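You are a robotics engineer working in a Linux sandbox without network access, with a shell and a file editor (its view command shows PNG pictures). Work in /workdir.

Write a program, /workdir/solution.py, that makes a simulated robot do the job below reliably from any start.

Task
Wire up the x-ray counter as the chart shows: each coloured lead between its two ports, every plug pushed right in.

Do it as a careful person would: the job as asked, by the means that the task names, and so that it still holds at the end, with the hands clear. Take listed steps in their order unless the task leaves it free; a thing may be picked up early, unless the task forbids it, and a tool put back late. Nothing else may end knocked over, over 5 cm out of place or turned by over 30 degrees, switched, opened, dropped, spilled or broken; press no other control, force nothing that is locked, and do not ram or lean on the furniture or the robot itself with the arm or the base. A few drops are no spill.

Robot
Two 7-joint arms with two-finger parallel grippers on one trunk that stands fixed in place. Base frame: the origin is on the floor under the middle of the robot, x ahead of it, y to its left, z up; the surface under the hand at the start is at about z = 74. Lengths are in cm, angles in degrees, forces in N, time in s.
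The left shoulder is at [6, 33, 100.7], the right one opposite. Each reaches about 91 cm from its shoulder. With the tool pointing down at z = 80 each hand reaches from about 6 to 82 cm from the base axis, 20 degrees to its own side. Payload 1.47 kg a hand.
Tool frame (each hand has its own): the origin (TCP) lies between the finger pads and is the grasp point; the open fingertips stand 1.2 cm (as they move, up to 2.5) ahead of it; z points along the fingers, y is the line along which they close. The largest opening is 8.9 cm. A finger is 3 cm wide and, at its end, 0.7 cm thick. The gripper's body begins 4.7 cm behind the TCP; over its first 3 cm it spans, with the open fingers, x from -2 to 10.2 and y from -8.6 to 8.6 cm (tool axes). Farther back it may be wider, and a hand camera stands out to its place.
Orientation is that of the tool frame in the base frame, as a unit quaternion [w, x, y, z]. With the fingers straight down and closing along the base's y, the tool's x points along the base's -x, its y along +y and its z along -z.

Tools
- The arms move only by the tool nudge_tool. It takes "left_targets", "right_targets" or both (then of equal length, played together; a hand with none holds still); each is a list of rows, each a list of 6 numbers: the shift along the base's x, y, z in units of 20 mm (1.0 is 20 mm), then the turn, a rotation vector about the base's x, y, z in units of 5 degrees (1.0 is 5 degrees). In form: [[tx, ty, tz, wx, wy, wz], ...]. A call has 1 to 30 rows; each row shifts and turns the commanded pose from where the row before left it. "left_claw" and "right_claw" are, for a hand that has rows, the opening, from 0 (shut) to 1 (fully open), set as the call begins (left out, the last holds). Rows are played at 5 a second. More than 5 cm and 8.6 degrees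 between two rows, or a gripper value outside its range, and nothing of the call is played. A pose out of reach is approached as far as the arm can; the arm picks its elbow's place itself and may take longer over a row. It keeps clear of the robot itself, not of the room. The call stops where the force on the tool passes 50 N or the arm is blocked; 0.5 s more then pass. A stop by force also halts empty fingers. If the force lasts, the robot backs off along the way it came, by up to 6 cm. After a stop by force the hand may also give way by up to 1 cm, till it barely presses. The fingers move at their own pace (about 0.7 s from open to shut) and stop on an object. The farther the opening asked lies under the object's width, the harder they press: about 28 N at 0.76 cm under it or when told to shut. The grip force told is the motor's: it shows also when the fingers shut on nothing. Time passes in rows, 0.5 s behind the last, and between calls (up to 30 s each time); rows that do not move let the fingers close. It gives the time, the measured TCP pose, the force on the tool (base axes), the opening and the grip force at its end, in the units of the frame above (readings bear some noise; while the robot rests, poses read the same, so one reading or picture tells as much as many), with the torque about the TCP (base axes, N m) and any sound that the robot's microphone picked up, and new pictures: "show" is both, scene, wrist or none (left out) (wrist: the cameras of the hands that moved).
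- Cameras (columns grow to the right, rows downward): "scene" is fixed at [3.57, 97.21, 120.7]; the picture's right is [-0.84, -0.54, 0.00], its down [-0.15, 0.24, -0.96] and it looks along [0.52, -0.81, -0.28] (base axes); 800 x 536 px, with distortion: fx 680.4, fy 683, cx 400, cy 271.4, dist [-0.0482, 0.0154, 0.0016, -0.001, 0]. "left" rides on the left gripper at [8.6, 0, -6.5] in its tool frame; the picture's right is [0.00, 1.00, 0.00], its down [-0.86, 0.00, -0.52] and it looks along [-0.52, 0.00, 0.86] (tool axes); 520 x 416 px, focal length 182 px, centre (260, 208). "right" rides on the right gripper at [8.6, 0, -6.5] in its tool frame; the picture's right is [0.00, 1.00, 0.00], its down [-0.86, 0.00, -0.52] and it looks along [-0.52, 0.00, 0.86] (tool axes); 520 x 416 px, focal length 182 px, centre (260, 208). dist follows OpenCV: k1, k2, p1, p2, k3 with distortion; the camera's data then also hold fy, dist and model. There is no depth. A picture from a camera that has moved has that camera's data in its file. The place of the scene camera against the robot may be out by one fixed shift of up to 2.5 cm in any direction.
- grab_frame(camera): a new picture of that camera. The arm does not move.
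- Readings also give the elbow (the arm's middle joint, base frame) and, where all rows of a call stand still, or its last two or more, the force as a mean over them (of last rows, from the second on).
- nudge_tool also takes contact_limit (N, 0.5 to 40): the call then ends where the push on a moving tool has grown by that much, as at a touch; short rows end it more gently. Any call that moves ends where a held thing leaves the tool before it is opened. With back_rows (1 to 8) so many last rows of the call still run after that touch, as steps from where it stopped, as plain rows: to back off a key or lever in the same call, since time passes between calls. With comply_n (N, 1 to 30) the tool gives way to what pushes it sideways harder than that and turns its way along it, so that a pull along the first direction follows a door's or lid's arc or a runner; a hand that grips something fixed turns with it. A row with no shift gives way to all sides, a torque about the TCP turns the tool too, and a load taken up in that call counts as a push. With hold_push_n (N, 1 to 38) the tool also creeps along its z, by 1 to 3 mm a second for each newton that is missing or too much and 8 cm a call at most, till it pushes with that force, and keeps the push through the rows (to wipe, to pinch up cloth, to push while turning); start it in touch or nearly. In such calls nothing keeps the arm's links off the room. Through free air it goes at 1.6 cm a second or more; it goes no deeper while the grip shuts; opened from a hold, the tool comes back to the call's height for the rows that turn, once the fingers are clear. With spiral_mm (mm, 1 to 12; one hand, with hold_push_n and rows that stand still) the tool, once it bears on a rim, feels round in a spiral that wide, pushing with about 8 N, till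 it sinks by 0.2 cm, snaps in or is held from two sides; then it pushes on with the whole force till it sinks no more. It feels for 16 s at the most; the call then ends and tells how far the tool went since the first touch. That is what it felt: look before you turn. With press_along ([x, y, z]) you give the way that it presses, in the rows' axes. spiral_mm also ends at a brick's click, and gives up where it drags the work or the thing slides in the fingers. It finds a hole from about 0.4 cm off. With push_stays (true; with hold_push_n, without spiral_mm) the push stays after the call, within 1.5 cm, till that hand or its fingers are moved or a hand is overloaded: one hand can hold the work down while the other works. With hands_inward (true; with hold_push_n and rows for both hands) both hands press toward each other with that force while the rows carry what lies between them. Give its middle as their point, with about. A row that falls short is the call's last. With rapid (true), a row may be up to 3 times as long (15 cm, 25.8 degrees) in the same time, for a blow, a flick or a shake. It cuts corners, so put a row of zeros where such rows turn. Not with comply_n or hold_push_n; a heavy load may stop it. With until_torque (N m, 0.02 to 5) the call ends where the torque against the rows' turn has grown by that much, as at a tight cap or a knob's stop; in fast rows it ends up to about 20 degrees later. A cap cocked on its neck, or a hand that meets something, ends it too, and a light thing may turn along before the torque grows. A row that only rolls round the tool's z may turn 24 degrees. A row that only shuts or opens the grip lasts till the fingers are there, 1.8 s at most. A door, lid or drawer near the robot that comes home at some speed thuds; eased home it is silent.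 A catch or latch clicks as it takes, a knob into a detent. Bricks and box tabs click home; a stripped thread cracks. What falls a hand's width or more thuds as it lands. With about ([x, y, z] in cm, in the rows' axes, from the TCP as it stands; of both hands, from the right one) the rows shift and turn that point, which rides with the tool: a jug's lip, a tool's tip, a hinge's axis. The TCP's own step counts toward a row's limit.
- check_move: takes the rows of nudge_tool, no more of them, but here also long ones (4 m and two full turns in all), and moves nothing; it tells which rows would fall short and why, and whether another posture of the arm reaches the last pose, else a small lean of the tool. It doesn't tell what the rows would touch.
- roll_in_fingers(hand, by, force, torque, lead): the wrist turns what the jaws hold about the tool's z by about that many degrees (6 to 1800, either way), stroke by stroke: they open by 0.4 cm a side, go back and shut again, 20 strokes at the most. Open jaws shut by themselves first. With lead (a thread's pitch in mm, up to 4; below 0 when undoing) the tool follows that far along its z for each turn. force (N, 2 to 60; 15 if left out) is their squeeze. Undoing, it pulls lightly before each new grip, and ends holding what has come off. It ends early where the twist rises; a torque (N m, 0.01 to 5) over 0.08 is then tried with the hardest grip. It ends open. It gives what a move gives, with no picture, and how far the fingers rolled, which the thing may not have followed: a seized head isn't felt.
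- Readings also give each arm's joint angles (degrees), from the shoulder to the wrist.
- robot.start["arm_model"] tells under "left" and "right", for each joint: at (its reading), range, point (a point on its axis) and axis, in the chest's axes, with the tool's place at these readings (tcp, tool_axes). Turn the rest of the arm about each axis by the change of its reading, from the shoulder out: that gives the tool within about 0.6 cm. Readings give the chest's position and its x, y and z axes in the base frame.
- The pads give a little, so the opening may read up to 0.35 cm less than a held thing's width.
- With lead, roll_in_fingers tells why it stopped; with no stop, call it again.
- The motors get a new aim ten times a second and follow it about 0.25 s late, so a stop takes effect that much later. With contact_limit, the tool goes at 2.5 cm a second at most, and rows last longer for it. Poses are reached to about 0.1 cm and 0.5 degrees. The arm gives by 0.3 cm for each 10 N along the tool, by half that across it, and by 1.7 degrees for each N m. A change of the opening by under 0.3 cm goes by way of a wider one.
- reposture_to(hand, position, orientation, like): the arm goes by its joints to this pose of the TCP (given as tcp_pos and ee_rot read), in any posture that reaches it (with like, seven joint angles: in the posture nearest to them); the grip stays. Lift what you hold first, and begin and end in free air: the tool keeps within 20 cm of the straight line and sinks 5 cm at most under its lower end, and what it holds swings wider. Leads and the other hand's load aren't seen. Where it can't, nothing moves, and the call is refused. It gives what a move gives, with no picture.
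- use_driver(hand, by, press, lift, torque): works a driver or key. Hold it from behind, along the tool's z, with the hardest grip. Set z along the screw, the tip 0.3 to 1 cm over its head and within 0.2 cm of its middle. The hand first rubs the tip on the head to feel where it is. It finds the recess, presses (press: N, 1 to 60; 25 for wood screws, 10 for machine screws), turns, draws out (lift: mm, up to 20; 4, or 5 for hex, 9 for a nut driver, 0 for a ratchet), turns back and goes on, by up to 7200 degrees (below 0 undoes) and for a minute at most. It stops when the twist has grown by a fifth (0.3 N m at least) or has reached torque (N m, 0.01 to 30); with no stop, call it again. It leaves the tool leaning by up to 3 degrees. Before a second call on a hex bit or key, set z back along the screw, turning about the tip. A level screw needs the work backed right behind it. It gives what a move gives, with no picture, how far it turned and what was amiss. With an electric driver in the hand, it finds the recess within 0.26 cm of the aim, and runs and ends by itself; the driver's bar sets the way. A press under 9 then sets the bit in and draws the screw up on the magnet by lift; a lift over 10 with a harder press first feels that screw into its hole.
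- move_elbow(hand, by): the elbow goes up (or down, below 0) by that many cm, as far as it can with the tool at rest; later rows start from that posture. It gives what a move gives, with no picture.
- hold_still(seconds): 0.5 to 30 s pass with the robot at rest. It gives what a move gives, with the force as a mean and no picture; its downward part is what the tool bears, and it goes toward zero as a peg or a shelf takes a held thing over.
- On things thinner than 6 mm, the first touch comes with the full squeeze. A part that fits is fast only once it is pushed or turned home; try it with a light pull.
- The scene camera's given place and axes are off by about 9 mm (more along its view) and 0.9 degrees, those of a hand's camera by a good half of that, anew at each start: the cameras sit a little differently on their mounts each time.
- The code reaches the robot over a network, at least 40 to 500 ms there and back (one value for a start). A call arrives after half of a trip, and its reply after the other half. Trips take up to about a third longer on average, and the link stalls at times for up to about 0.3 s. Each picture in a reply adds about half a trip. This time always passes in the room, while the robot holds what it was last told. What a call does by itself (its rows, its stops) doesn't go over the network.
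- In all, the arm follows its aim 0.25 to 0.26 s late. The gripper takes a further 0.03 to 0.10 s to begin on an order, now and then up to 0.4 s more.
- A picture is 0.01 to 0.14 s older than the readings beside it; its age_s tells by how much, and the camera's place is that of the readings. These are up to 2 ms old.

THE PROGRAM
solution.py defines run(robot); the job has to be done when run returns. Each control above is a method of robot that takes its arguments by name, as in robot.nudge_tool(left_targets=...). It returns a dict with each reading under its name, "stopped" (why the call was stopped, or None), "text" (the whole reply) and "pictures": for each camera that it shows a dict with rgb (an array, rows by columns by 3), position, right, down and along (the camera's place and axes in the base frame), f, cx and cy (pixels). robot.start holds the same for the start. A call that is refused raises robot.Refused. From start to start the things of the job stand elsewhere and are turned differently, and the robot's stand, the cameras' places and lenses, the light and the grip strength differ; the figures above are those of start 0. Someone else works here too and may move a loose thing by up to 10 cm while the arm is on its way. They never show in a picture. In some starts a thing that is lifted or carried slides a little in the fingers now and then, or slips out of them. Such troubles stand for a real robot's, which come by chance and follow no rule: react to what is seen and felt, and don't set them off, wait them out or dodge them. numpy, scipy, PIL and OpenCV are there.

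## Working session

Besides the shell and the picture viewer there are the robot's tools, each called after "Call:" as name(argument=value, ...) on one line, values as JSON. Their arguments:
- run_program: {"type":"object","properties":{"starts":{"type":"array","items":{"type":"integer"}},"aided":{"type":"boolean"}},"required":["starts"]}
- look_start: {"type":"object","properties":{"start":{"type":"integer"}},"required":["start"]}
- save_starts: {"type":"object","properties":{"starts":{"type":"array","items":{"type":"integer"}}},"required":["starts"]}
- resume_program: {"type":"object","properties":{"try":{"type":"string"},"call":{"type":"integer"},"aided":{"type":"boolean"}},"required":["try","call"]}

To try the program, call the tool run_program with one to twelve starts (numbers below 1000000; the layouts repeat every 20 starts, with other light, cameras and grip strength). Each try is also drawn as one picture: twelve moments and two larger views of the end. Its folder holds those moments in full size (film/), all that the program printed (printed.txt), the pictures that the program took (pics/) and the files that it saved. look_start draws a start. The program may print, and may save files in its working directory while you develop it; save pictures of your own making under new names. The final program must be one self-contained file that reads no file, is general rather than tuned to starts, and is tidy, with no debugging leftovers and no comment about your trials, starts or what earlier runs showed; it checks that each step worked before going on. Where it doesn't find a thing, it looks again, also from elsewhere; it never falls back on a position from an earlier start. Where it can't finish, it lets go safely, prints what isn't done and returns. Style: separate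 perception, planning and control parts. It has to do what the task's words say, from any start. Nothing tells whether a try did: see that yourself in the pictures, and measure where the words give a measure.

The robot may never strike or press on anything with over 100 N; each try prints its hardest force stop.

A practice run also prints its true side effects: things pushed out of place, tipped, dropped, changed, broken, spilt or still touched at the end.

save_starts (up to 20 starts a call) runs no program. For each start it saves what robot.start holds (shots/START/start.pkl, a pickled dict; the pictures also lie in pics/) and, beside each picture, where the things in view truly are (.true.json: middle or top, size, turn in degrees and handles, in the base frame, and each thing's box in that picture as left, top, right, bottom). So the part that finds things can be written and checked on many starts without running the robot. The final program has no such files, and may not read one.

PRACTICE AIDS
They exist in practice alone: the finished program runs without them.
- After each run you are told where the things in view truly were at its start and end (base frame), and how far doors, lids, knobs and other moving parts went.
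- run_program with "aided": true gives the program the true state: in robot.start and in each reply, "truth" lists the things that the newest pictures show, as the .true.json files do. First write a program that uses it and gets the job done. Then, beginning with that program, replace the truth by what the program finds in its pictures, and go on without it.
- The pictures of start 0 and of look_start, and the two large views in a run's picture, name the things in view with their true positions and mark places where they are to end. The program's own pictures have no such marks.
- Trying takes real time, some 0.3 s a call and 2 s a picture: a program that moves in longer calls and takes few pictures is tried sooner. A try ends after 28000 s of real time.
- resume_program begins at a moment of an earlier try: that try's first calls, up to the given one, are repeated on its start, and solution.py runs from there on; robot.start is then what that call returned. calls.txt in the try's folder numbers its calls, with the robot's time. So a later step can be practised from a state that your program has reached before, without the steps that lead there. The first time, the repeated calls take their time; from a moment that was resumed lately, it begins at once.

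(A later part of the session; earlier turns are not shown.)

```bash
cd /workdir && cat src/d_plan.py
```

```text
# ----------------------------------------------------------------------------------------------
# Planning: room for the hand
# ----------------------------------------------------------------------------------------------

SIDE = {"left": 1.0, "right": -1.0}
TRAVEL_HEIGHT = 10.5  # of the TCP over the board: the fingers then pass over every lead
GRIP_TILT, GRIP_SETBACK = 16.0, 2.6
FLOOR_GAP = 0.07


def surface_points(part, spacing):
    points = []
    for a, b, c in part[ConvexHull(part).simplices]:
        n = int(np.ceil(max(np.linalg.norm(b - a), np.linalg.norm(c - a), np.linalg.norm(c - b)) / spacing))
        points += [a + (b - a) * i / n + (c - a) * j / n for i in range(n + 1) for j in range(n + 1 - i)]
    cells = np.unique(np.round(np.array(points) / spacing), axis=0, return_index=True)[1]
    return np.vstack([part, np.array(points)[cells]])


@functools.lru_cache(maxsize=None)
def body_points():
    return np.vstack([surface_points(part, 1.1) for part in body_parts()])


@functools.lru_cache(maxsize=None)
def hand_points(opening):
    return np.vstack([body_points(), *(surface_points(part, 0.7) for part in finger_parts(opening))])


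def plug_points(colour, grip):
    ring = np.c_[np.zeros(len(RING)), PLUG_RADIUS * RING][::3]
    points = np.vstack([ring, ring - [BARREL_END, 0, 0], [[PIN_LENGTH[colour], 0, 0]]])
    return grip.plug_in_tool.to_outer(points)


class Room:
    """What the hand must keep clear of: the units, their knobs, the handles and seated plugs."""

    def __init__(self, rig, seated_ports):
        self.rig = rig
        self.boxes = {name: list(boxes) for name, boxes in SOLIDS.items()}
        for port in seated_ports:
            name, y = PORTS[port]
            self.boxes[name].append(((-5.5, 0), (y - 0.7, y + 0.7), (PORT_HEIGHT - 0.7, PORT_HEIGHT + 0.7)))

    def clearance(self, tool, points):
        least = np.inf
        for name, boxes in self.boxes.items():
            local = (self.rig.units[name].inverse() @ tool).to_outer(points)[:, None]
            boxes = np.array(boxes)
            gaps = np.maximum(boxes[..., 0] - local, local - boxes[..., 1])
            distance = np.linalg.norm(np.maximum(gaps, 0), axis=-1) + np.minimum(gaps.max(axis=-1), 0)
            least = min(least, distance.min())
        return float(least)


def wrist_angles(hand, pose):
    """Yaw, tilt and roll of the tool, the yaw counted within the turn that this wrist allows."""
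    yaw, roll, pitch = Rotation.from_matrix(pose.R @ tool_attitude(0).T).as_euler("ZXY", degrees=True)
    middle = 110.0 * SIDE[hand]
    return np.array([middle + wrap(yaw - middle), -pitch, roll])


def between(hand, start, goal, step, angle):
    """Poses on the straight way from start (left out) to goal, at most a step and an angle apart."""
    first, last = wrist_angles(hand, start), wrist_angles(hand, goal)
    count = max(1, int(np.ceil(np.linalg.norm(goal.p - start.p) / step)),
                int(np.ceil(1.1 * np.linalg.norm(last - first) / angle)))
    return [Pose(start.p + (goal.p - start.p) * k / count, tool_attitude(*(first + (last - first) * k / count)))
            for k in range(1, count + 1)]


def plan_route(room, hand, start, goal, points):
    """Waypoints to the goal: straight if there is room, else by way of the front or over the top."""
    crate = room.rig.crate

    def out(pose, distance):
        return pose.shifted(crate.axis * min(0.0, -distance - crate.to_local(pose.p)[0]))

    def up(pose):
        return pose.shifted(UP * max(0.0, room.rig.board_z + 22.0 - pose.p[2]))

    def spare(route):
        """The least room on the way, less a margin that narrows near tight ends."""
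        least = np.inf
        for a, b in zip([start] + route, route):
            for pose in between(hand, a, b, 1.5, 7.0):
                margin = min(1.5, *(gap - 0.1 + 0.15 * np.linalg.norm(pose.p - end.p) for end, gap in ends))
                least = min(least, room.clearance(pose, points) - margin)
        return least

    ends = [(pose, room.clearance(pose, points)) for pose in (start, goal)]
    routes = [[goal], [out(goal, 10), goal], [out(start, 11), out(goal, 11), goal],
              [out(start, 14), out(goal, 14), goal], [up(start), up(goal), goal],
              [out(start, 12), up(out(start, 12)), up(out(goal, 12)), out(goal, 12), goal]]
    spares = []
    for route in routes:
        spares.append(spare(route))
        if spares[-1] >= 0:
            return route
    return routes[int(np.argmax(spares))]


def aim_camera(eye, target, distance, yaw, tilt, roll=0.0, aside=26.0):
    """The tool's pose that sees the target `aside` degrees from the fingers' direction."""
    axes = tool_attitude(yaw, tilt, roll)
    sight = axes @ np.array([-np.sin(np.radians(aside)), 0.0, np.cos(np.radians(aside))])
    return Pose(target - distance * sight - axes @ eye.mount.p, axes)


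def survey_poses(eye, crate, y):
    """Views of the panels from several sides, from which the camera's true place follows."""
    side, target = SIDE[eye.hand], crate.to_outer([0.0, y, PORT_HEIGHT])
    return [aim_camera(eye, target, distance, crate.yaw + side * yaw, tilt, side * roll)
            for distance, yaw, tilt, roll in ((28, 0, 22, 0), (20, -15, 39, 20), (21, 30, 34, -20), (25, 0, 8, 0))]


def parking_pose(hand, crate, work_y):
    """Over its own end of the board, out of the way of the other hand, which works at `work_y`."""
    y = max(44.0, work_y + 30.0) if hand == "left" else -26.0
    crowded = abs(y - work_y) < 27.0
    return Pose(crate.to_outer([-22.0 if crowded else -15.0, y, 34.0 if crowded else 23.0]),
                tool_attitude(crate.yaw + 30.0 * SIDE[hand]))


def chart_poses(eye, crate):
    """Views over the units of the back of the table, where a chart can stand."""
    return [aim_camera(eye, crate.to_outer([30.0, y, 17.0]), distance, crate.yaw + yaw, 42.0, aside=18.0)
            for y, distance, yaw in ((42, 40, 12), (36, 48, 0), (50, 38, 25), (15, 46, -10), (-10, 50, -25))]


def overview_pose(eye, crate, y, x=-14.0):
    """From high above: the board's front part and the plugs in the panels."""
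    return aim_camera(eye, crate.to_outer([x, y, 0.0]), 29.0, crate.yaw, -10.0, aside=10.0)


def plug_view_pose(room, eye, plug, opening, sideways):
    """A pose from which the camera looks down on the plug from that far to its freer side."""
    middle, outward = barrel_middle(plug), -room.rig.crate.axis
    across = plug.R[:, 1] * np.sign(plug.R[:, 1] @ (outward + 0.2 * SIDE[eye.hand] * room.rig.crate.R[:, 1]))
    poses = [aim_camera(eye, middle + sideways * across + back * outward, height, plug.yaw, 0.0, aside=0.0)
             for height, back in ((17, 0), (17, 2), (17, 4), (18, 7), (22, 4), (28, 0))]
    return next((pose for pose in poses if room.clearance(pose, hand_points(opening)) > 1.0), poses[-1])


# ----------------------------------------------------------------------------------------------
# Planning: grasps
# ----------------------------------------------------------------------------------------------

@dataclass(frozen=True)
class Grasp:
    tool: Pose
    opening: float
    grip: Grip
    cost: float

    def lifted(self, height):
        """The pose from which the fingers come down beside the plug."""
        return self.tool.shifted(height * unit(self.tool.R @ self.grip.plug_in_tool.R[:, 2]))


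def grasp_pose(plug, floor, setback, tilt, roll, opening, gap):
    """The tool's pose round the plug, as deep as the floor lets the open fingers go."""
    frame = Pose(plug.p, plug.R @ turn("x", roll))
    deepest = Grip(setback, 0.0, tilt).bite - 0.66
    tool = frame @ Grip(setback, deepest, tilt).tool_in_plug
    lowest = tool.to_outer(np.vstack(finger_parts(opening)))[:, 2].min()
    return tool.shifted(frame.R[:, 2] * max(0.0, floor + gap - lowest) / frame.R[2, 2])


def plan_grasp(room, colour, plug, view):
    """The best grasp of a loose plug that touches no unit and catches no other lead, or None."""
    floor = room.rig.floor_z(barrel_middle(plug))
    away = 1.0 if plug.R[:, 1] @ room.rig.crate.axis > 0 else -1.0
    others = [other for other in COLOURS if other != colour]
    options = []
    for setback, opening, gap in itertools.product((GRIP_SETBACK, 2.0, 1.4, 3.2), (2.5, 2.0), (FLOOR_GAP, 0.48)):
        reach = opening / 2 + FINGER_THICKNESS + 0.1
        under = (-setback - 1.0, -setback + 0.7)
        caught = lead_cover(view, plug, (-setback - 1.0, -setback + 2.2), (-0.5, 0.5), plug.p[2] + 0.7, others)
        if gap == FLOOR_GAP:
            caught += sum(lead_cover(view, plug, under, ys, floor + CABLE_RADIUS)
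                          for ys in ((-reach, -0.95), (0.95, reach)))
        for tilt, roll in itertools.product((GRIP_TILT, 24.0, 32.0, 6.0), (0, 3, 5, 8, 12, 17, 22, -5, -12)):
            tool = grasp_pose(plug, floor, setback, tilt, away * roll, opening, gap)
            grasp = Grasp(tool, opening, Grip.between(tool, plug), 0.0)
            cost = (10.0 * caught + 3.0 * (not grasp.grip.suits_plugging) - 3.0 * grasp.grip.bite + 0.02 * abs(roll)
                    + 0.04 * abs(tilt - GRIP_TILT) + 0.3 * abs(setback - GRIP_SETBACK) - 0.4 * opening)
            if grasp.grip.bite > 0.1:
                options.append(replace(grasp, cost=cost))
    for grasp in sorted(options, key=lambda option: option.cost):
        points = hand_points(grasp.opening)
        if (grasp.tool.to_outer(body_points())[:, 2].min() > floor + 2.0
                and all(room.clearance(grasp.lifted(h), points) > 0.35 for h in (0.0, 1.5, 3.0))):
            return grasp
    return None


def rise_pose(room, pose, points):
    """Where to go from a low pose to reach the travelling height: up, and outward if need be."""
    rise = UP * max(0.0, room.rig.board_z + TRAVEL_HEIGHT - pose.p[2])
    start = min(room.clearance(pose, points), 0.8) - 0.1

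    def spare(goal):
        return min(room.clearance(pose.shifted((goal.p - pose.p) * k / 6), points) for k in range(1, 7))

    goals = [pose.shifted(rise - outward * room.rig.crate.axis) for outward in (0.0, 1.0, 2.0, 3.5, 6.0)]
    return next((goal for goal in goals if spare(goal) >= start), max(goals, key=spare))


def plugging_pose(port, grip, gap):
    """The tool's pose with the plug in line with the port and its shoulder `gap` short of it."""
    return (port @ grip.tool_in_plug).shifted(-gap * port.axis)


def pressing_pose(port, gap):
    """The tool's pose with the fingers' front corners astride the boot, `gap` behind a seated barrel."""
    corner = tool_attitude(0.0, GRIP_TILT) @ [-FINGER_HALF_WIDTH, 0.0, FINGER_TIP]
    return plugging_pose(port, Grip(BARREL_END + corner[0], -corner[2], GRIP_TILT), gap)


def plan_resting_place(rig, view, colour, y):
    """A pose on the board near `y`, facing the panels and clear of the other leads."""
    others = [other for other in COLOURS if other != colour]

    def place(x, shift):
        return rig.crate @ level_pose(x, y + shift, PLUG_RADIUS, 0.0)

    def cost(spot):
        cover = lead_cover(view, place(*spot), (-6.0, PIN_LENGTH[colour]), (-2.2, 2.2), rig.board_z + 0.3, others)
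        return cover + 0.05 * abs(spot[0] + 9.0) + 0.05 * abs(spot[1])

    return place(*min(itertools.product((-7.0, -9.0, -11.0, -13.0), np.arange(-6.0, 6.1, 1.5)), key=cost))


# ----------------------------------------------------------------------------------------------
# Planning: the order of the work
# ----------------------------------------------------------------------------------------------

# Along the crate's y: where each hand can pick a plug up, and where it can push one in.
PICKING_RANGE = {"left": (-24.0, 60.0), "right": (-36.0, 34.0)}
PLUGGING_RANGE = {"left": (-9.0, 45.0), "right": (-30.0, 22.0)}


def within(value, bounds):
    return min(bounds) < value < max(bounds)


def other_hand(hand):
    return HANDS[1 - HANDS.index(hand)]


def nearer_hand(y):
    return "left" if y > 5.0 else "right"


@dataclass(frozen=True, eq=False)
class Errand:
    """A loose plug and the port it belongs in, with their places along the crate's y."""
    colour: str
    plug: Pose
    port: str
    plug_y: float
    port_y: float
    hand: str


def choose_hand(rig, plug, port_y):
    """The hand that reaches the plug, turns it the short way toward the panels, and reaches the port."""
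    yaw = wrap(plug.yaw - rig.crate.yaw)
    return min(HANDS, key=lambda hand: (not within(rig.y_of(plug), PICKING_RANGE[hand]),
                                        within(SIDE[hand] * yaw, (-150.0, -20.0)),
                                        hand != nearer_hand(port_y)))


def list_errands(rig, colour, ports, plugs):
    """Pairs a lead's loose plugs with its empty ports so that its ends do not cross."""
    def errand(plug, port):
        port_y = rig.y_of(rig.port(port))
        return Errand(colour, plug, port, rig.y_of(plug), port_y, choose_hand(rig, plug, port_y))

    pairings = ([errand(*pair) for pair in zip(plugs, order)] for order in itertools.permutations(ports))
    return min(pairings, key=lambda errands: sum((e.plug_y - e.port_y) ** 2 for e in errands))


def snags(errand, errands):
    """How many other plugs would have to be carried across this cable once it hangs from its port."""
    return sum(other.colour != errand.colour and within(errand.port_y, (other.plug_y, other.port_y))
               for other in errands)


def total_snags(errands):
    """The snags that are left when the errands are done in the best order."""
    if not errands:
        return 0
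    first = min(errands, key=lambda errand: snags(errand, errands))
    return snags(first, errands) + total_snags([errand for errand in errands if errand is not first])


def plan_drag(errands):
    """A plug and the shift along y by which to draw its whole lead out of the others' way, or None."""
    best = (total_snags(errands), 0.0, None)
    for pulled, trailing in itertools.permutations(errands, 2):
        way = np.sign(pulled.plug_y - trailing.plug_y)
        shift = trailing.port_y - 1.5 * way - trailing.plug_y
        if (pulled.colour == trailing.colour and shift * way > 3.0
                and within(pulled.plug_y + shift, PICKING_RANGE[pulled.hand])):
            after = [replace(e, plug_y=e.plug_y + shift * (e.colour == pulled.colour)) for e in errands]
            if (total_snags(after), abs(shift)) < best[:2]:
                best = (total_snags(after), abs(shift), (pulled, shift))
    return best[2]


def next_errand(errands, failures, hand):
    """One that snags least; among those the light detector comes last, and the hand at work goes on."""
    return min(errands, key=lambda errand: (failures[errand.port] // 4, snags(errand, errands),
                                            PORTS[errand.port][0] == "detector", errand.hand != hand,
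                                            -abs(errand.plug_y - errand.port_y)))
```

```bash
cd /workdir && cat src/e_control.py
```

```text
# ----------------------------------------------------------------------------------------------
# Control: one arm
# ----------------------------------------------------------------------------------------------

STILL = [0.0] * 6
NARROW = 2.5  # the opening with which an empty hand travels
ASTRIDE = 0.85  # the opening that clears a plug's boot, but not its barrel
HELD_WIDTH = (1.05, 1.56)
ARM_STIFFNESS = 20.0  # N per cm, toward the panel
ARM_SAG = 0.25  # cm that the hand would sink for each cm of push toward the panel


class Hitch(Exception):
    """A step did not work; the job looks again and retries."""


def row_between(a, b):
    spin = Rotation.from_matrix(b.R @ a.R.T).as_rotvec(degrees=True)
    return [float(value) for value in (*(b.p - a.p) / 2.0, *spin / 5.0)]


class Arm:
    """Moves one hand and keeps its latest readings, its camera and its own measure of the rig."""

    def __init__(self, robot, hand):
        self.robot, self.hand = robot, hand
        self.reply = robot.start
        self.eye = Eye(robot.start, hand)
        self.rig = None
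        self.load = None  # colour and grip of the plug in the fingers
        self.sounds = Counter()

    @property
    def pose(self):
        return tool_pose(self.reply, self.hand)

    @property
    def opening(self):
        return float(self.reply[self.hand + "_gripper_width"])

    @property
    def force(self):
        return np.array(self.reply.get(self.hand + "_mean force", self.reply[self.hand + "_ft_force"]))

    @property
    def points(self):
        points = hand_points(round(self.opening * 4) / 4)
        return points if self.load is None else np.vstack([points, plug_points(*self.load)])

    def play(self, rows, opening=None, look=False, **options):
        """Plays the rows. Returns why they were stopped, or None."""
        if opening is not None:
            options[self.hand + "_claw"] = float(np.clip(opening / FULL_OPENING, 0.0, 1.0))
        for first in range(0, len(rows), 30):
            show = "wrist" if look and first + 30 >= len(rows) else "none"
            self.reply = self.robot.nudge_tool(**{self.hand + "_targets": rows[first:first + 30]},
                                               show=show, **options)
            heard = " ".join(line for line in self.reply["text"].splitlines() if line.startswith("heard"))
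            self.sounds.update(sound for sound in ("snap", "pop") if sound in heard)
            if self.reply["stopped"]:
                break
        return self.reply["stopped"]

    def rows_along(self, waypoints, step):
        rows, last = [], self.pose
        for waypoint in waypoints:
            if np.abs(row_between(last, waypoint)).max() > 0.005:
                for pose in between(self.hand, last, waypoint, step, min(8.0, 2.4 * step)):
                    rows.append(row_between(last, pose))
                    last = pose
                rows.append(STILL)
        return rows + [STILL]

    def move(self, *waypoints, step=4.0, opening=None, look=False):
        """Goes through free air; with `look`, returns the view from the last waypoint."""
        stopped = self.play(self.rows_along(waypoints, step) + [STILL] * look, opening, look)
        if stopped:
            raise Hitch(f"the {self.hand} hand was stopped: {stopped}")
        if np.linalg.norm(self.pose.p - waypoints[-1].p) > 1.5:
            raise Hitch(f"the {self.hand} hand fell short of its goal")
        return ColourView(self.eye, self.reply) if look else None

    def line_up(self, goal, free_axis, tolerance=0.06):
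        """Corrects the pose until it is right across `free_axis`; along it, less care is taken."""
        for _ in range(5):
            error = goal.p - self.pose.p
            along = error @ free_axis
            turned = 5.0 * np.linalg.norm(row_between(self.pose, goal)[3:])
            if np.linalg.norm(error - along * free_axis) < tolerance and abs(along) < 0.3 and turned < 1.0:
                break
            self.move(goal, step=1.5)
            tolerance += 0.015

    def feel_to(self, goal, limit, step=0.3):
        """Goes slowly to the goal or to the first touch."""
        self.play(self.rows_along([goal], step), contact_limit=limit)

    def push(self, way, force, **options):
        """Pushes level along `way`, starting in touch or nearly."""
        along = [float(value) for value in unit(way + ARM_SAG * UP)]
        self.play([STILL] * 12, hold_push_n=force, press_along=along, **options)

    def ease_off(self, way):
        """Draws back until the hand no longer pushes."""
        for _ in range(3):
            push = -self.force @ way
            if push < 4.0:
                break
            back = self.pose.shifted(-(way + ARM_SAG * UP) * push / ARM_STIFFNESS / 2)
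            self.play([row_between(self.pose, back)] * 2 + [STILL] * 3)

    def set_opening(self, opening):
        self.play([STILL] * 2, opening)

    def let_go(self):
        self.load = None
        self.set_opening(NARROW)

    def keep_elbow_in(self):
        """Raises an elbow that leans outward, so that the arm stays within the shoulders' width."""
        if SIDE[self.hand] * self.reply[self.hand + "_elbow"][1] > 37.0:
            self.reply = self.robot.move_elbow(hand=self.hand, by=6.0)


# ----------------------------------------------------------------------------------------------
# Control: what is known of the leads
# ----------------------------------------------------------------------------------------------

RIGHT_IN = 0.3  # a plug that shows farther out of its socket than this is pressed again


class Progress:
    """The chart's wiring, the plugs that are in their ports, and where the others lie."""

    def __init__(self):
        self.wiring = {}  # colour: its two ports
        self.gaps = {}  # port with a plug in it: how far that plug last showed from right in
        self.fast = set()  # ports whose plugs are known to be right in
        self.loose = {colour: [] for colour in COLOURS}
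        self.failures = Counter()

    def filled(self, colour):
        return [port for port in self.wiring[colour] if port in self.gaps]

    def empty(self, colour):
        return [port for port in self.wiring[colour] if port not in self.gaps]

    def unfinished(self):
        return [(colour, port) for colour, ports in self.wiring.items() for port in ports if port not in self.fast]

    def lost(self):
        return [colour for colour in COLOURS if len(self.loose[colour]) < len(self.empty(colour))]

    def forget(self, colour, plug):
        self.loose[colour] = [other for other in self.loose[colour] if other is not plug]

    def note_ports(self, view, rig):
        for colour, ports in self.wiring.items():
            for port in (port for port in ports if shows_port(view, rig.port(port))):
                gap = plug_gap(view, colour, rig.port(port))
                if gap is None or gap > RIGHT_IN:
                    self.fast.discard(port)
                if gap is None:
                    self.gaps.pop(port, None)
                else:
                    self.gaps[port] = gap

    def note_plugs(self, view, rig, colour):
        """Updates the places of this colour's loose plugs, and returns those that are in view."""
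        count = len(self.empty(colour))
        seen = find_loose_plugs(view, rig, colour, self.filled(colour))[:count] if count else []
        for plug in seen:
            nearest = min(self.loose[colour], key=lambda other: np.linalg.norm(other.p - plug.p), default=None)
            if nearest is not None and np.linalg.norm(nearest.p - plug.p) < 15.0:
                self.forget(colour, nearest)
        self.loose[colour] = (seen + self.loose[colour])[:count]
        return seen

    def errands(self, rig):
        return [errand for colour in COLOURS
                for errand in list_errands(rig, colour, self.empty(colour), self.loose[colour])]


# ----------------------------------------------------------------------------------------------
# Control: the job
# ----------------------------------------------------------------------------------------------

MOST_STEPS, MOST_FAILURES, MOST_DRAGS, MOST_SEARCHES = 60, 9, 3, 4
PUSH_FORCE, PRESS_FORCE = 20.0, 22.0


class Job:
    def __init__(self, robot):
        self.robot = robot
        self.troubles = (Hitch, robot.Refused)
        self.arms = {hand: Arm(robot, hand) for hand in HANDS}
        self.arm = self.arms["left"]  # the one at work
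        self.progress = Progress()
        self.drags = self.searches = 0

    # Moving about

    def room(self, arm):
        return Room(arm.rig, self.progress.gaps)

    def travel(self, arm, goal, *onward, look=False, opening=None):
        """Takes the hand over the leads and round the units to the goal, then straight onward."""
        room = self.room(arm)
        if arm.pose.p[2] < arm.rig.board_z + TRAVEL_HEIGHT - 0.5:
            arm.move(rise_pose(room, arm.pose, arm.points), step=2.0)
        route = plan_route(room, arm.hand, arm.pose, goal, arm.points)
        return arm.move(*route, *onward, step=2.5 if arm.load else 4.0, look=look, opening=opening)

    def descend(self, arm, goal, **options):
        """Travels to a low pose by way of the place above it."""
        return self.travel(arm, rise_pose(self.room(arm), goal, arm.points), goal, **options)

    def park(self, arm, work_y):
        goal = parking_pose(arm.hand, arm.rig.crate, work_y)
        if np.linalg.norm(goal.p - arm.pose.p) > 3.0:
            self.travel(arm, goal, opening=NARROW)
            arm.keep_elbow_in()

    def take_turn(self, hand, *ys):
        """Parks the other hand clear of these places along the crate, and returns this one's arm."""
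        self.park(self.arms[other_hand(hand)], min(ys) if hand == "left" else max(ys))
        self.arm = self.arms[hand]
        return self.arm

    # Looking

    def find_rig(self):
        """Finds the board, from other places too if need be, and has each hand survey it."""
        views = [View(arm.eye, self.robot.start) for arm in self.arms.values()]
        self.arms["right"].keep_elbow_in()
        for back, out in ((8.0, 6.0), (-6.0, 14.0), (0.0, 0.0)):
            crate = find_board(views)
            for arm in self.arms.values():
                arm.rig = Rig({"crate": crate, "detector": crate @ level_pose(0, DETECTOR_Y, 0, 0)})
            try:
                self.survey(self.take_turn("right", 0.0), 0.0)
                self.survey(self.take_turn("left", 13.0), 13.0)
                return
            except self.troubles as trouble:
                print(f"Looking again: {trouble}.")
            views = [self.travel(arm, tool_pose(self.robot.start, hand).shifted([-back, SIDE[hand] * out, 0]),
                                 look=True) for hand, arm in self.arms.items()]
        raise Hitch("the counter was not found")

    def survey(self, arm, y):
        """Finds both units, and calibrates this hand's camera on their sockets."""
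        view = self.travel(arm, survey_poses(arm.eye, arm.rig.crate, y)[0], look=True, opening=NARROW)
        crate = find_unit(view, ports_of("crate"), arm.rig.crate)
        detector = crate and find_unit(view, ports_of("detector"), crate[0] @ level_pose(0, DETECTOR_Y, 0, 0))
        if not detector:
            raise Hitch("the sockets were not found")
        arm.rig = Rig({"crate": crate[0], "detector": detector[0]})
        arm.eye.neutral = board_chroma(view, arm.rig.crate)
        sightings = [(view, {**crate[1], **detector[1]})]
        for pose in survey_poses(arm.eye, arm.rig.crate, y)[1:]:
            view = self.travel(arm, pose, look=True)
            sightings.append((view, track_ports(view, arm.rig, PORTS, 1.2)))
            arm.rig, miss = calibrate(arm.eye, arm.rig, sightings)
        if miss > 0.5 or min(len(seen) for _, seen in sightings) < 4:
            raise Hitch("the sockets' places do not agree between the views")

    def read_wiring(self):
        """Reads the chart in one picture after another, until two agree."""
        arm = self.take_turn("left", 13.0)
        views = (self.travel(arm, pose, look=True).rgb for pose in chart_poses(arm.eye, arm.rig.crate))
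        readings = []
        for rgb in itertools.chain([self.robot.start["pictures"]["scene"]["rgb"]], views):
            reading = read_chart(rgb)
            if reading in readings:
                return reading
            if reading:
                readings.append(reading)
        if len(readings) != 1:
            raise Hitch("the chart could not be read")
        return readings[0]

    def look_over(self, arm, y, x=-14.0):
        """Looks down on the board and notes the plugs, both in the ports and loose."""
        self.take_turn(arm.hand, y)
        view = self.travel(arm, overview_pose(arm.eye, arm.rig.crate, y, x), look=True)
        self.progress.note_ports(view, arm.rig)
        for colour in COLOURS:
            self.progress.note_plugs(view, arm.rig, colour)

    def search(self):
        """Looks from one place after another until every plug is accounted for."""
        spots = [(y, x) for x in (-14.0, -24.0, -8.0) for y in sorted((20.0, 42.0, -2.0, -20.0),
                 key=lambda y: nearer_hand(y) != self.arm.hand)]
        for y, x in spots:
            self.look_over(self.arms[nearer_hand(y)], y, x)
            if not self.progress.lost():
                return
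        self.searches += 1

    def refind_units(self, arm):
        """Looks whether a unit has been moved, and if so tells both arms its new place."""
        y = 13.0 if arm.hand == "left" else 0.0
        self.take_turn(arm.hand, y)
        view = self.travel(arm, survey_poses(arm.eye, arm.rig.crate, y)[0], look=True)
        for name, known in list(arm.rig.units.items()):
            empty = [port for port in ports_of(name) if port not in self.progress.gaps]
            found = known
            if len(empty) > 1:
                found = (find_unit(view, empty, known) or [known])[0]
            elif empty and (shift := port_shift(view, arm.rig, empty[0], 1.5)) is not None:
                found = known.shifted(shift)
            if np.linalg.norm(found.p - known.p) > 0.5:
                for each in self.arms.values():
                    each.rig.units[name] = each.rig.units[name] @ known.inverse() @ found

    # Handling a plug

    def measure_plug(self, arm, colour, expected):
        """Looks at a loose plug from above, from the side and from close by. Returns it and its grasp."""
        room = self.room(arm)
        top = self.travel(arm, plug_view_pose(room, arm.eye, expected, NARROW, 2.0), look=True, opening=NARROW)
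        self.progress.forget(colour, expected)
        seen = self.progress.note_plugs(top, arm.rig, colour)
        flat = min(seen, key=lambda other: np.linalg.norm(other.p - expected.p), default=None)
        if flat is None or np.linalg.norm(flat.p - expected.p) > 6.0 or abs(wrap(flat.yaw - expected.yaw)) > 45.0:
            raise Hitch(f"the {colour} plug is not where it was")
        self.progress.forget(colour, flat)
        views = [top]

        def refit(view):
            views.append(view)
            plug = fit_loose_plug(views, colour, flat, arm.rig.floor_z(barrel_middle(flat)))
            if plug is None:
                raise Hitch(f"the views of the {colour} plug do not agree")
            grasp = plan_grasp(room, colour, plug, top)
            if grasp is None:
                raise Hitch(f"there is no room to grasp the {colour} plug")
            return plug, grasp

        _, grasp = refit(self.travel(arm, plug_view_pose(room, arm.eye, flat, NARROW, 11.0), look=True))
        return refit(self.descend(arm, grasp.lifted(3.0), look=True, opening=grasp.opening))

    def pick_up(self, arm, colour, expected):
        """Grasps a loose plug and lifts it. Returns the pose in which it lay."""
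        plug, grasp = self.measure_plug(arm, colour, expected)
        arm.move(grasp.lifted(1.3), step=1.5, opening=grasp.opening)
        arm.line_up(grasp.lifted(1.3), UP, 0.12)
        arm.feel_to(grasp.tool, 4.0)
        arm.set_opening(0.0)
        if not within(arm.opening, HELD_WIDTH):
            arm.set_opening(grasp.opening)
            arm.move(grasp.lifted(2.0), step=1.0)
            raise Hitch(f"the fingers did not shut on the {colour} plug alone")
        arm.load = (colour, Grip.between(arm.pose, plug))
        arm.move(grasp.lifted(2.0), step=1.0)
        return plug

    def put_down(self, arm, plug):
        """Lays the held plug down at this pose and lets go."""
        goal = plug @ arm.load[1].tool_in_plug
        self.descend(arm, goal.shifted(1.5 * UP))
        arm.feel_to(goal.shifted(-0.2 * UP), 3.0)
        arm.let_go()

    def lay_aside(self, arm):
        """Lays whatever the fingers still hold on a free part of the board."""
        if arm.load and arm.opening > 0.25:
            crate, y = arm.rig.crate, float(np.clip(arm.rig.y_of(arm.pose), -16.0, 27.0))
            view = self.travel(arm, Pose(crate.to_outer([-13.0, y, 12.0]), tool_attitude(crate.yaw)), look=True)
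            self.put_down(arm, plan_resting_place(arm.rig, view, arm.load[0], y))
        elif arm.load:
            arm.let_go()

    def drag(self, errand, shift):
        """Draws a whole lead along the board by one of its plugs."""
        arm = self.take_turn(errand.hand, errand.plug_y, errand.plug_y + shift)
        plug = self.pick_up(arm, errand.colour, errand.plug)
        x, y, _ = barrel_middle(plug) + shift * arm.rig.crate.R[:, 1]
        self.progress.loose[errand.colour] = []
        self.put_down(arm, plug_at([x, y, arm.rig.floor_z([x, y, 0.0]) + PLUG_RADIUS], plug.yaw))
        self.look_over(arm, errand.plug_y - 0.5 * shift)

    def line_up_with_port(self, arm, port):
        """Brings the held plug's pin close in front of the socket. Returns the socket's pose."""
        colour, grip = arm.load
        view = self.descend(arm, plugging_pose(arm.rig.port(port), grip, PIN_LENGTH[colour] + 2.0), look=True)
        if not (within(arm.opening, HELD_WIDTH) and sits_as_gripped(view, colour, grip)):
            raise Hitch(f"the {colour} plug has slid in the fingers")
        shift = port_shift(view, arm.rig, port, 0.8)
        if shift is None:
            raise Hitch(f"{port} is not where it was")
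        arm.rig.units[PORTS[port][0]] = arm.rig.units[PORTS[port][0]].shifted(shift)
        socket = arm.rig.port(port)
        arm.line_up(plugging_pose(socket, grip, PIN_LENGTH[colour] + 0.6), socket.axis)
        return socket

    def plug_in(self, arm, port):
        """Feels the held plug's pin into the socket, pushes it home and lets go."""
        socket = self.line_up_with_port(arm, port)
        colour, grip = arm.load
        home, start = plugging_pose(socket, grip, 0.0), arm.pose

        def entered():
            gap = (home.p - arm.pose.p) @ socket.axis
            return gap < PIN_LENGTH[colour] - 0.35 and within(arm.opening, HELD_WIDTH)

        arm.sounds["snap"] = 0
        arm.feel_to(home, 4.0, step=0.15)
        if not entered() and within(arm.opening, HELD_WIDTH):
            arm.play([STILL] * 5, hold_push_n=10.0, spiral_mm=6.0, press_along=socket.axis.tolist())
        if not entered():
            arm.ease_off(socket.axis)
            arm.move(start.shifted(-1.5 * socket.axis), step=1.0)
            raise Hitch(f"the {colour} plug did not find its way into {port}")
        arm.push(socket.axis, PUSH_FORCE)
        self.leave_port(arm, port)
        if arm.sounds["snap"]:
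            self.progress.fast.add(port)

    def leave_port(self, arm, port):
        axis = arm.rig.port(port).axis
        arm.ease_off(axis)
        arm.let_go()
        self.progress.gaps[port] = 0.0
        arm.move(arm.pose.shifted(-1.0 * axis + 3.0 * UP), step=1.0)

    def connect(self, errand):
        arm = self.take_turn(errand.hand, errand.plug_y, errand.port_y)
        self.pick_up(arm, errand.colour, errand.plug)
        if not (arm.load[1].suits_plugging and within(errand.port_y, PLUGGING_RANGE[arm.hand])):
            raise Hitch(f"the {errand.colour} plug needs another grip")
        self.plug_in(arm, errand.port)
        self.look_over(arm, 0.5 * errand.port_y + 4.5 + 4.0 * SIDE[arm.hand])

    def press_home(self, port):
        """Presses a plug that is in its socket by the back of its barrel, where it cannot slip."""
        y = self.arm.rig.y_of(self.arm.rig.port(port))
        arm = self.take_turn(self.arm.hand if within(y, PLUGGING_RANGE[self.arm.hand]) else nearer_hand(y), y)
        socket = arm.rig.port(port)
        behind = pressing_pose(socket, max(self.progress.gaps[port], 0.0) + 0.6)
        self.descend(arm, behind.shifted(2.5 * UP), opening=NARROW)
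        arm.feel_to(behind, 4.0)
        arm.line_up(behind, socket.axis, 0.1)
        arm.set_opening(ASTRIDE)
        arm.sounds["snap"] = 0
        arm.feel_to(pressing_pose(socket, 0.0), 4.0, step=0.15)
        arm.push(socket.axis, PRESS_FORCE)
        gap = (pressing_pose(socket, 0.0).p - arm.pose.p) @ socket.axis
        self.leave_port(arm, port)
        if arm.sounds["snap"] or gap < RIGHT_IN:
            self.progress.fast.add(port)
        self.look_over(arm, 0.5 * y + 4.5 + 4.0 * SIDE[arm.hand])

    # The whole job

    def step(self):
        """Does the next piece of work. Returns False if there is none."""
        progress = self.progress
        if sum(arm.sounds.pop("pop", 0) for arm in self.arms.values()):
            progress.fast.clear()
        unpressed = [port for port in progress.gaps
                     if port not in progress.fast and progress.failures[port] < MOST_FAILURES]
        if unpressed:
            progress.failures[unpressed[0]] += 1
            self.press_home(unpressed[0])
            return True
        if progress.lost() and self.searches < MOST_SEARCHES:
            self.search()
        errands = [errand for errand in progress.errands(self.arm.rig)
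                   if progress.failures[errand.port] < MOST_FAILURES]
        if not errands:
            return bool(progress.lost()) and self.searches < MOST_SEARCHES
        drag = self.drags < MOST_DRAGS and plan_drag(errands)
        if drag:
            self.drags += 1
            self.drag(*drag)
        else:
            errand = next_errand(errands, progress.failures, self.arm.hand)
            progress.failures[errand.port] += 1
            self.connect(errand)
        return True

    def recover(self):
        """Frees the hand after a hitch, and looks at how things stand now."""
        arm = self.arm
        try:
            self.lay_aside(arm)
            y = float(np.clip(arm.rig.y_of(arm.pose), -20.0, 42.0))
            self.refind_units(arm)
            self.look_over(arm, y)
        except self.troubles as trouble:
            print(f"Letting go: {trouble}.")
            arm.let_go()

    def wire_up(self):
        """Works until nothing is left to do, and a last look at all ports confirms that."""
        self.find_rig()
        self.progress.wiring = self.read_wiring()
        checked = False
        for _ in range(MOST_STEPS):
            try:
                if self.step():
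                    checked = False
                elif checked:
                    return
                else:
                    for y in (22.0, -2.0):
                        self.look_over(self.arms[nearer_hand(y)], y)
                    checked = True
            except self.troubles as trouble:
                print(f"Trying again: {trouble}.")
                self.recover()

    def withdraw(self):
        """Leaves both hands empty and clear of the leads."""
        for arm in (self.arm, self.arms[other_hand(self.arm.hand)]):
            try:
                if arm.rig is not None:
                    self.lay_aside(arm)
                    self.park(arm, 9.0)
            except self.troubles as trouble:
                print(f"The {arm.hand} hand is not parked: {trouble}.")
                arm.let_go()

    def report(self):
        if not self.progress.wiring:
            print("Not done: no lead is plugged in.")
        elif not self.progress.unfinished():
            print("Done: all four leads are right in their ports.")
        for colour, port in self.progress.unfinished():
            print(f"Not done: the {colour} lead is not right in {port}.")


def run(robot):
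    job = Job(robot)
    try:
        job.wire_up()
    except job.troubles as trouble:
        print(f"Giving up: {trouble}.")
    finally:
        job.withdraw()
        job.report()
```

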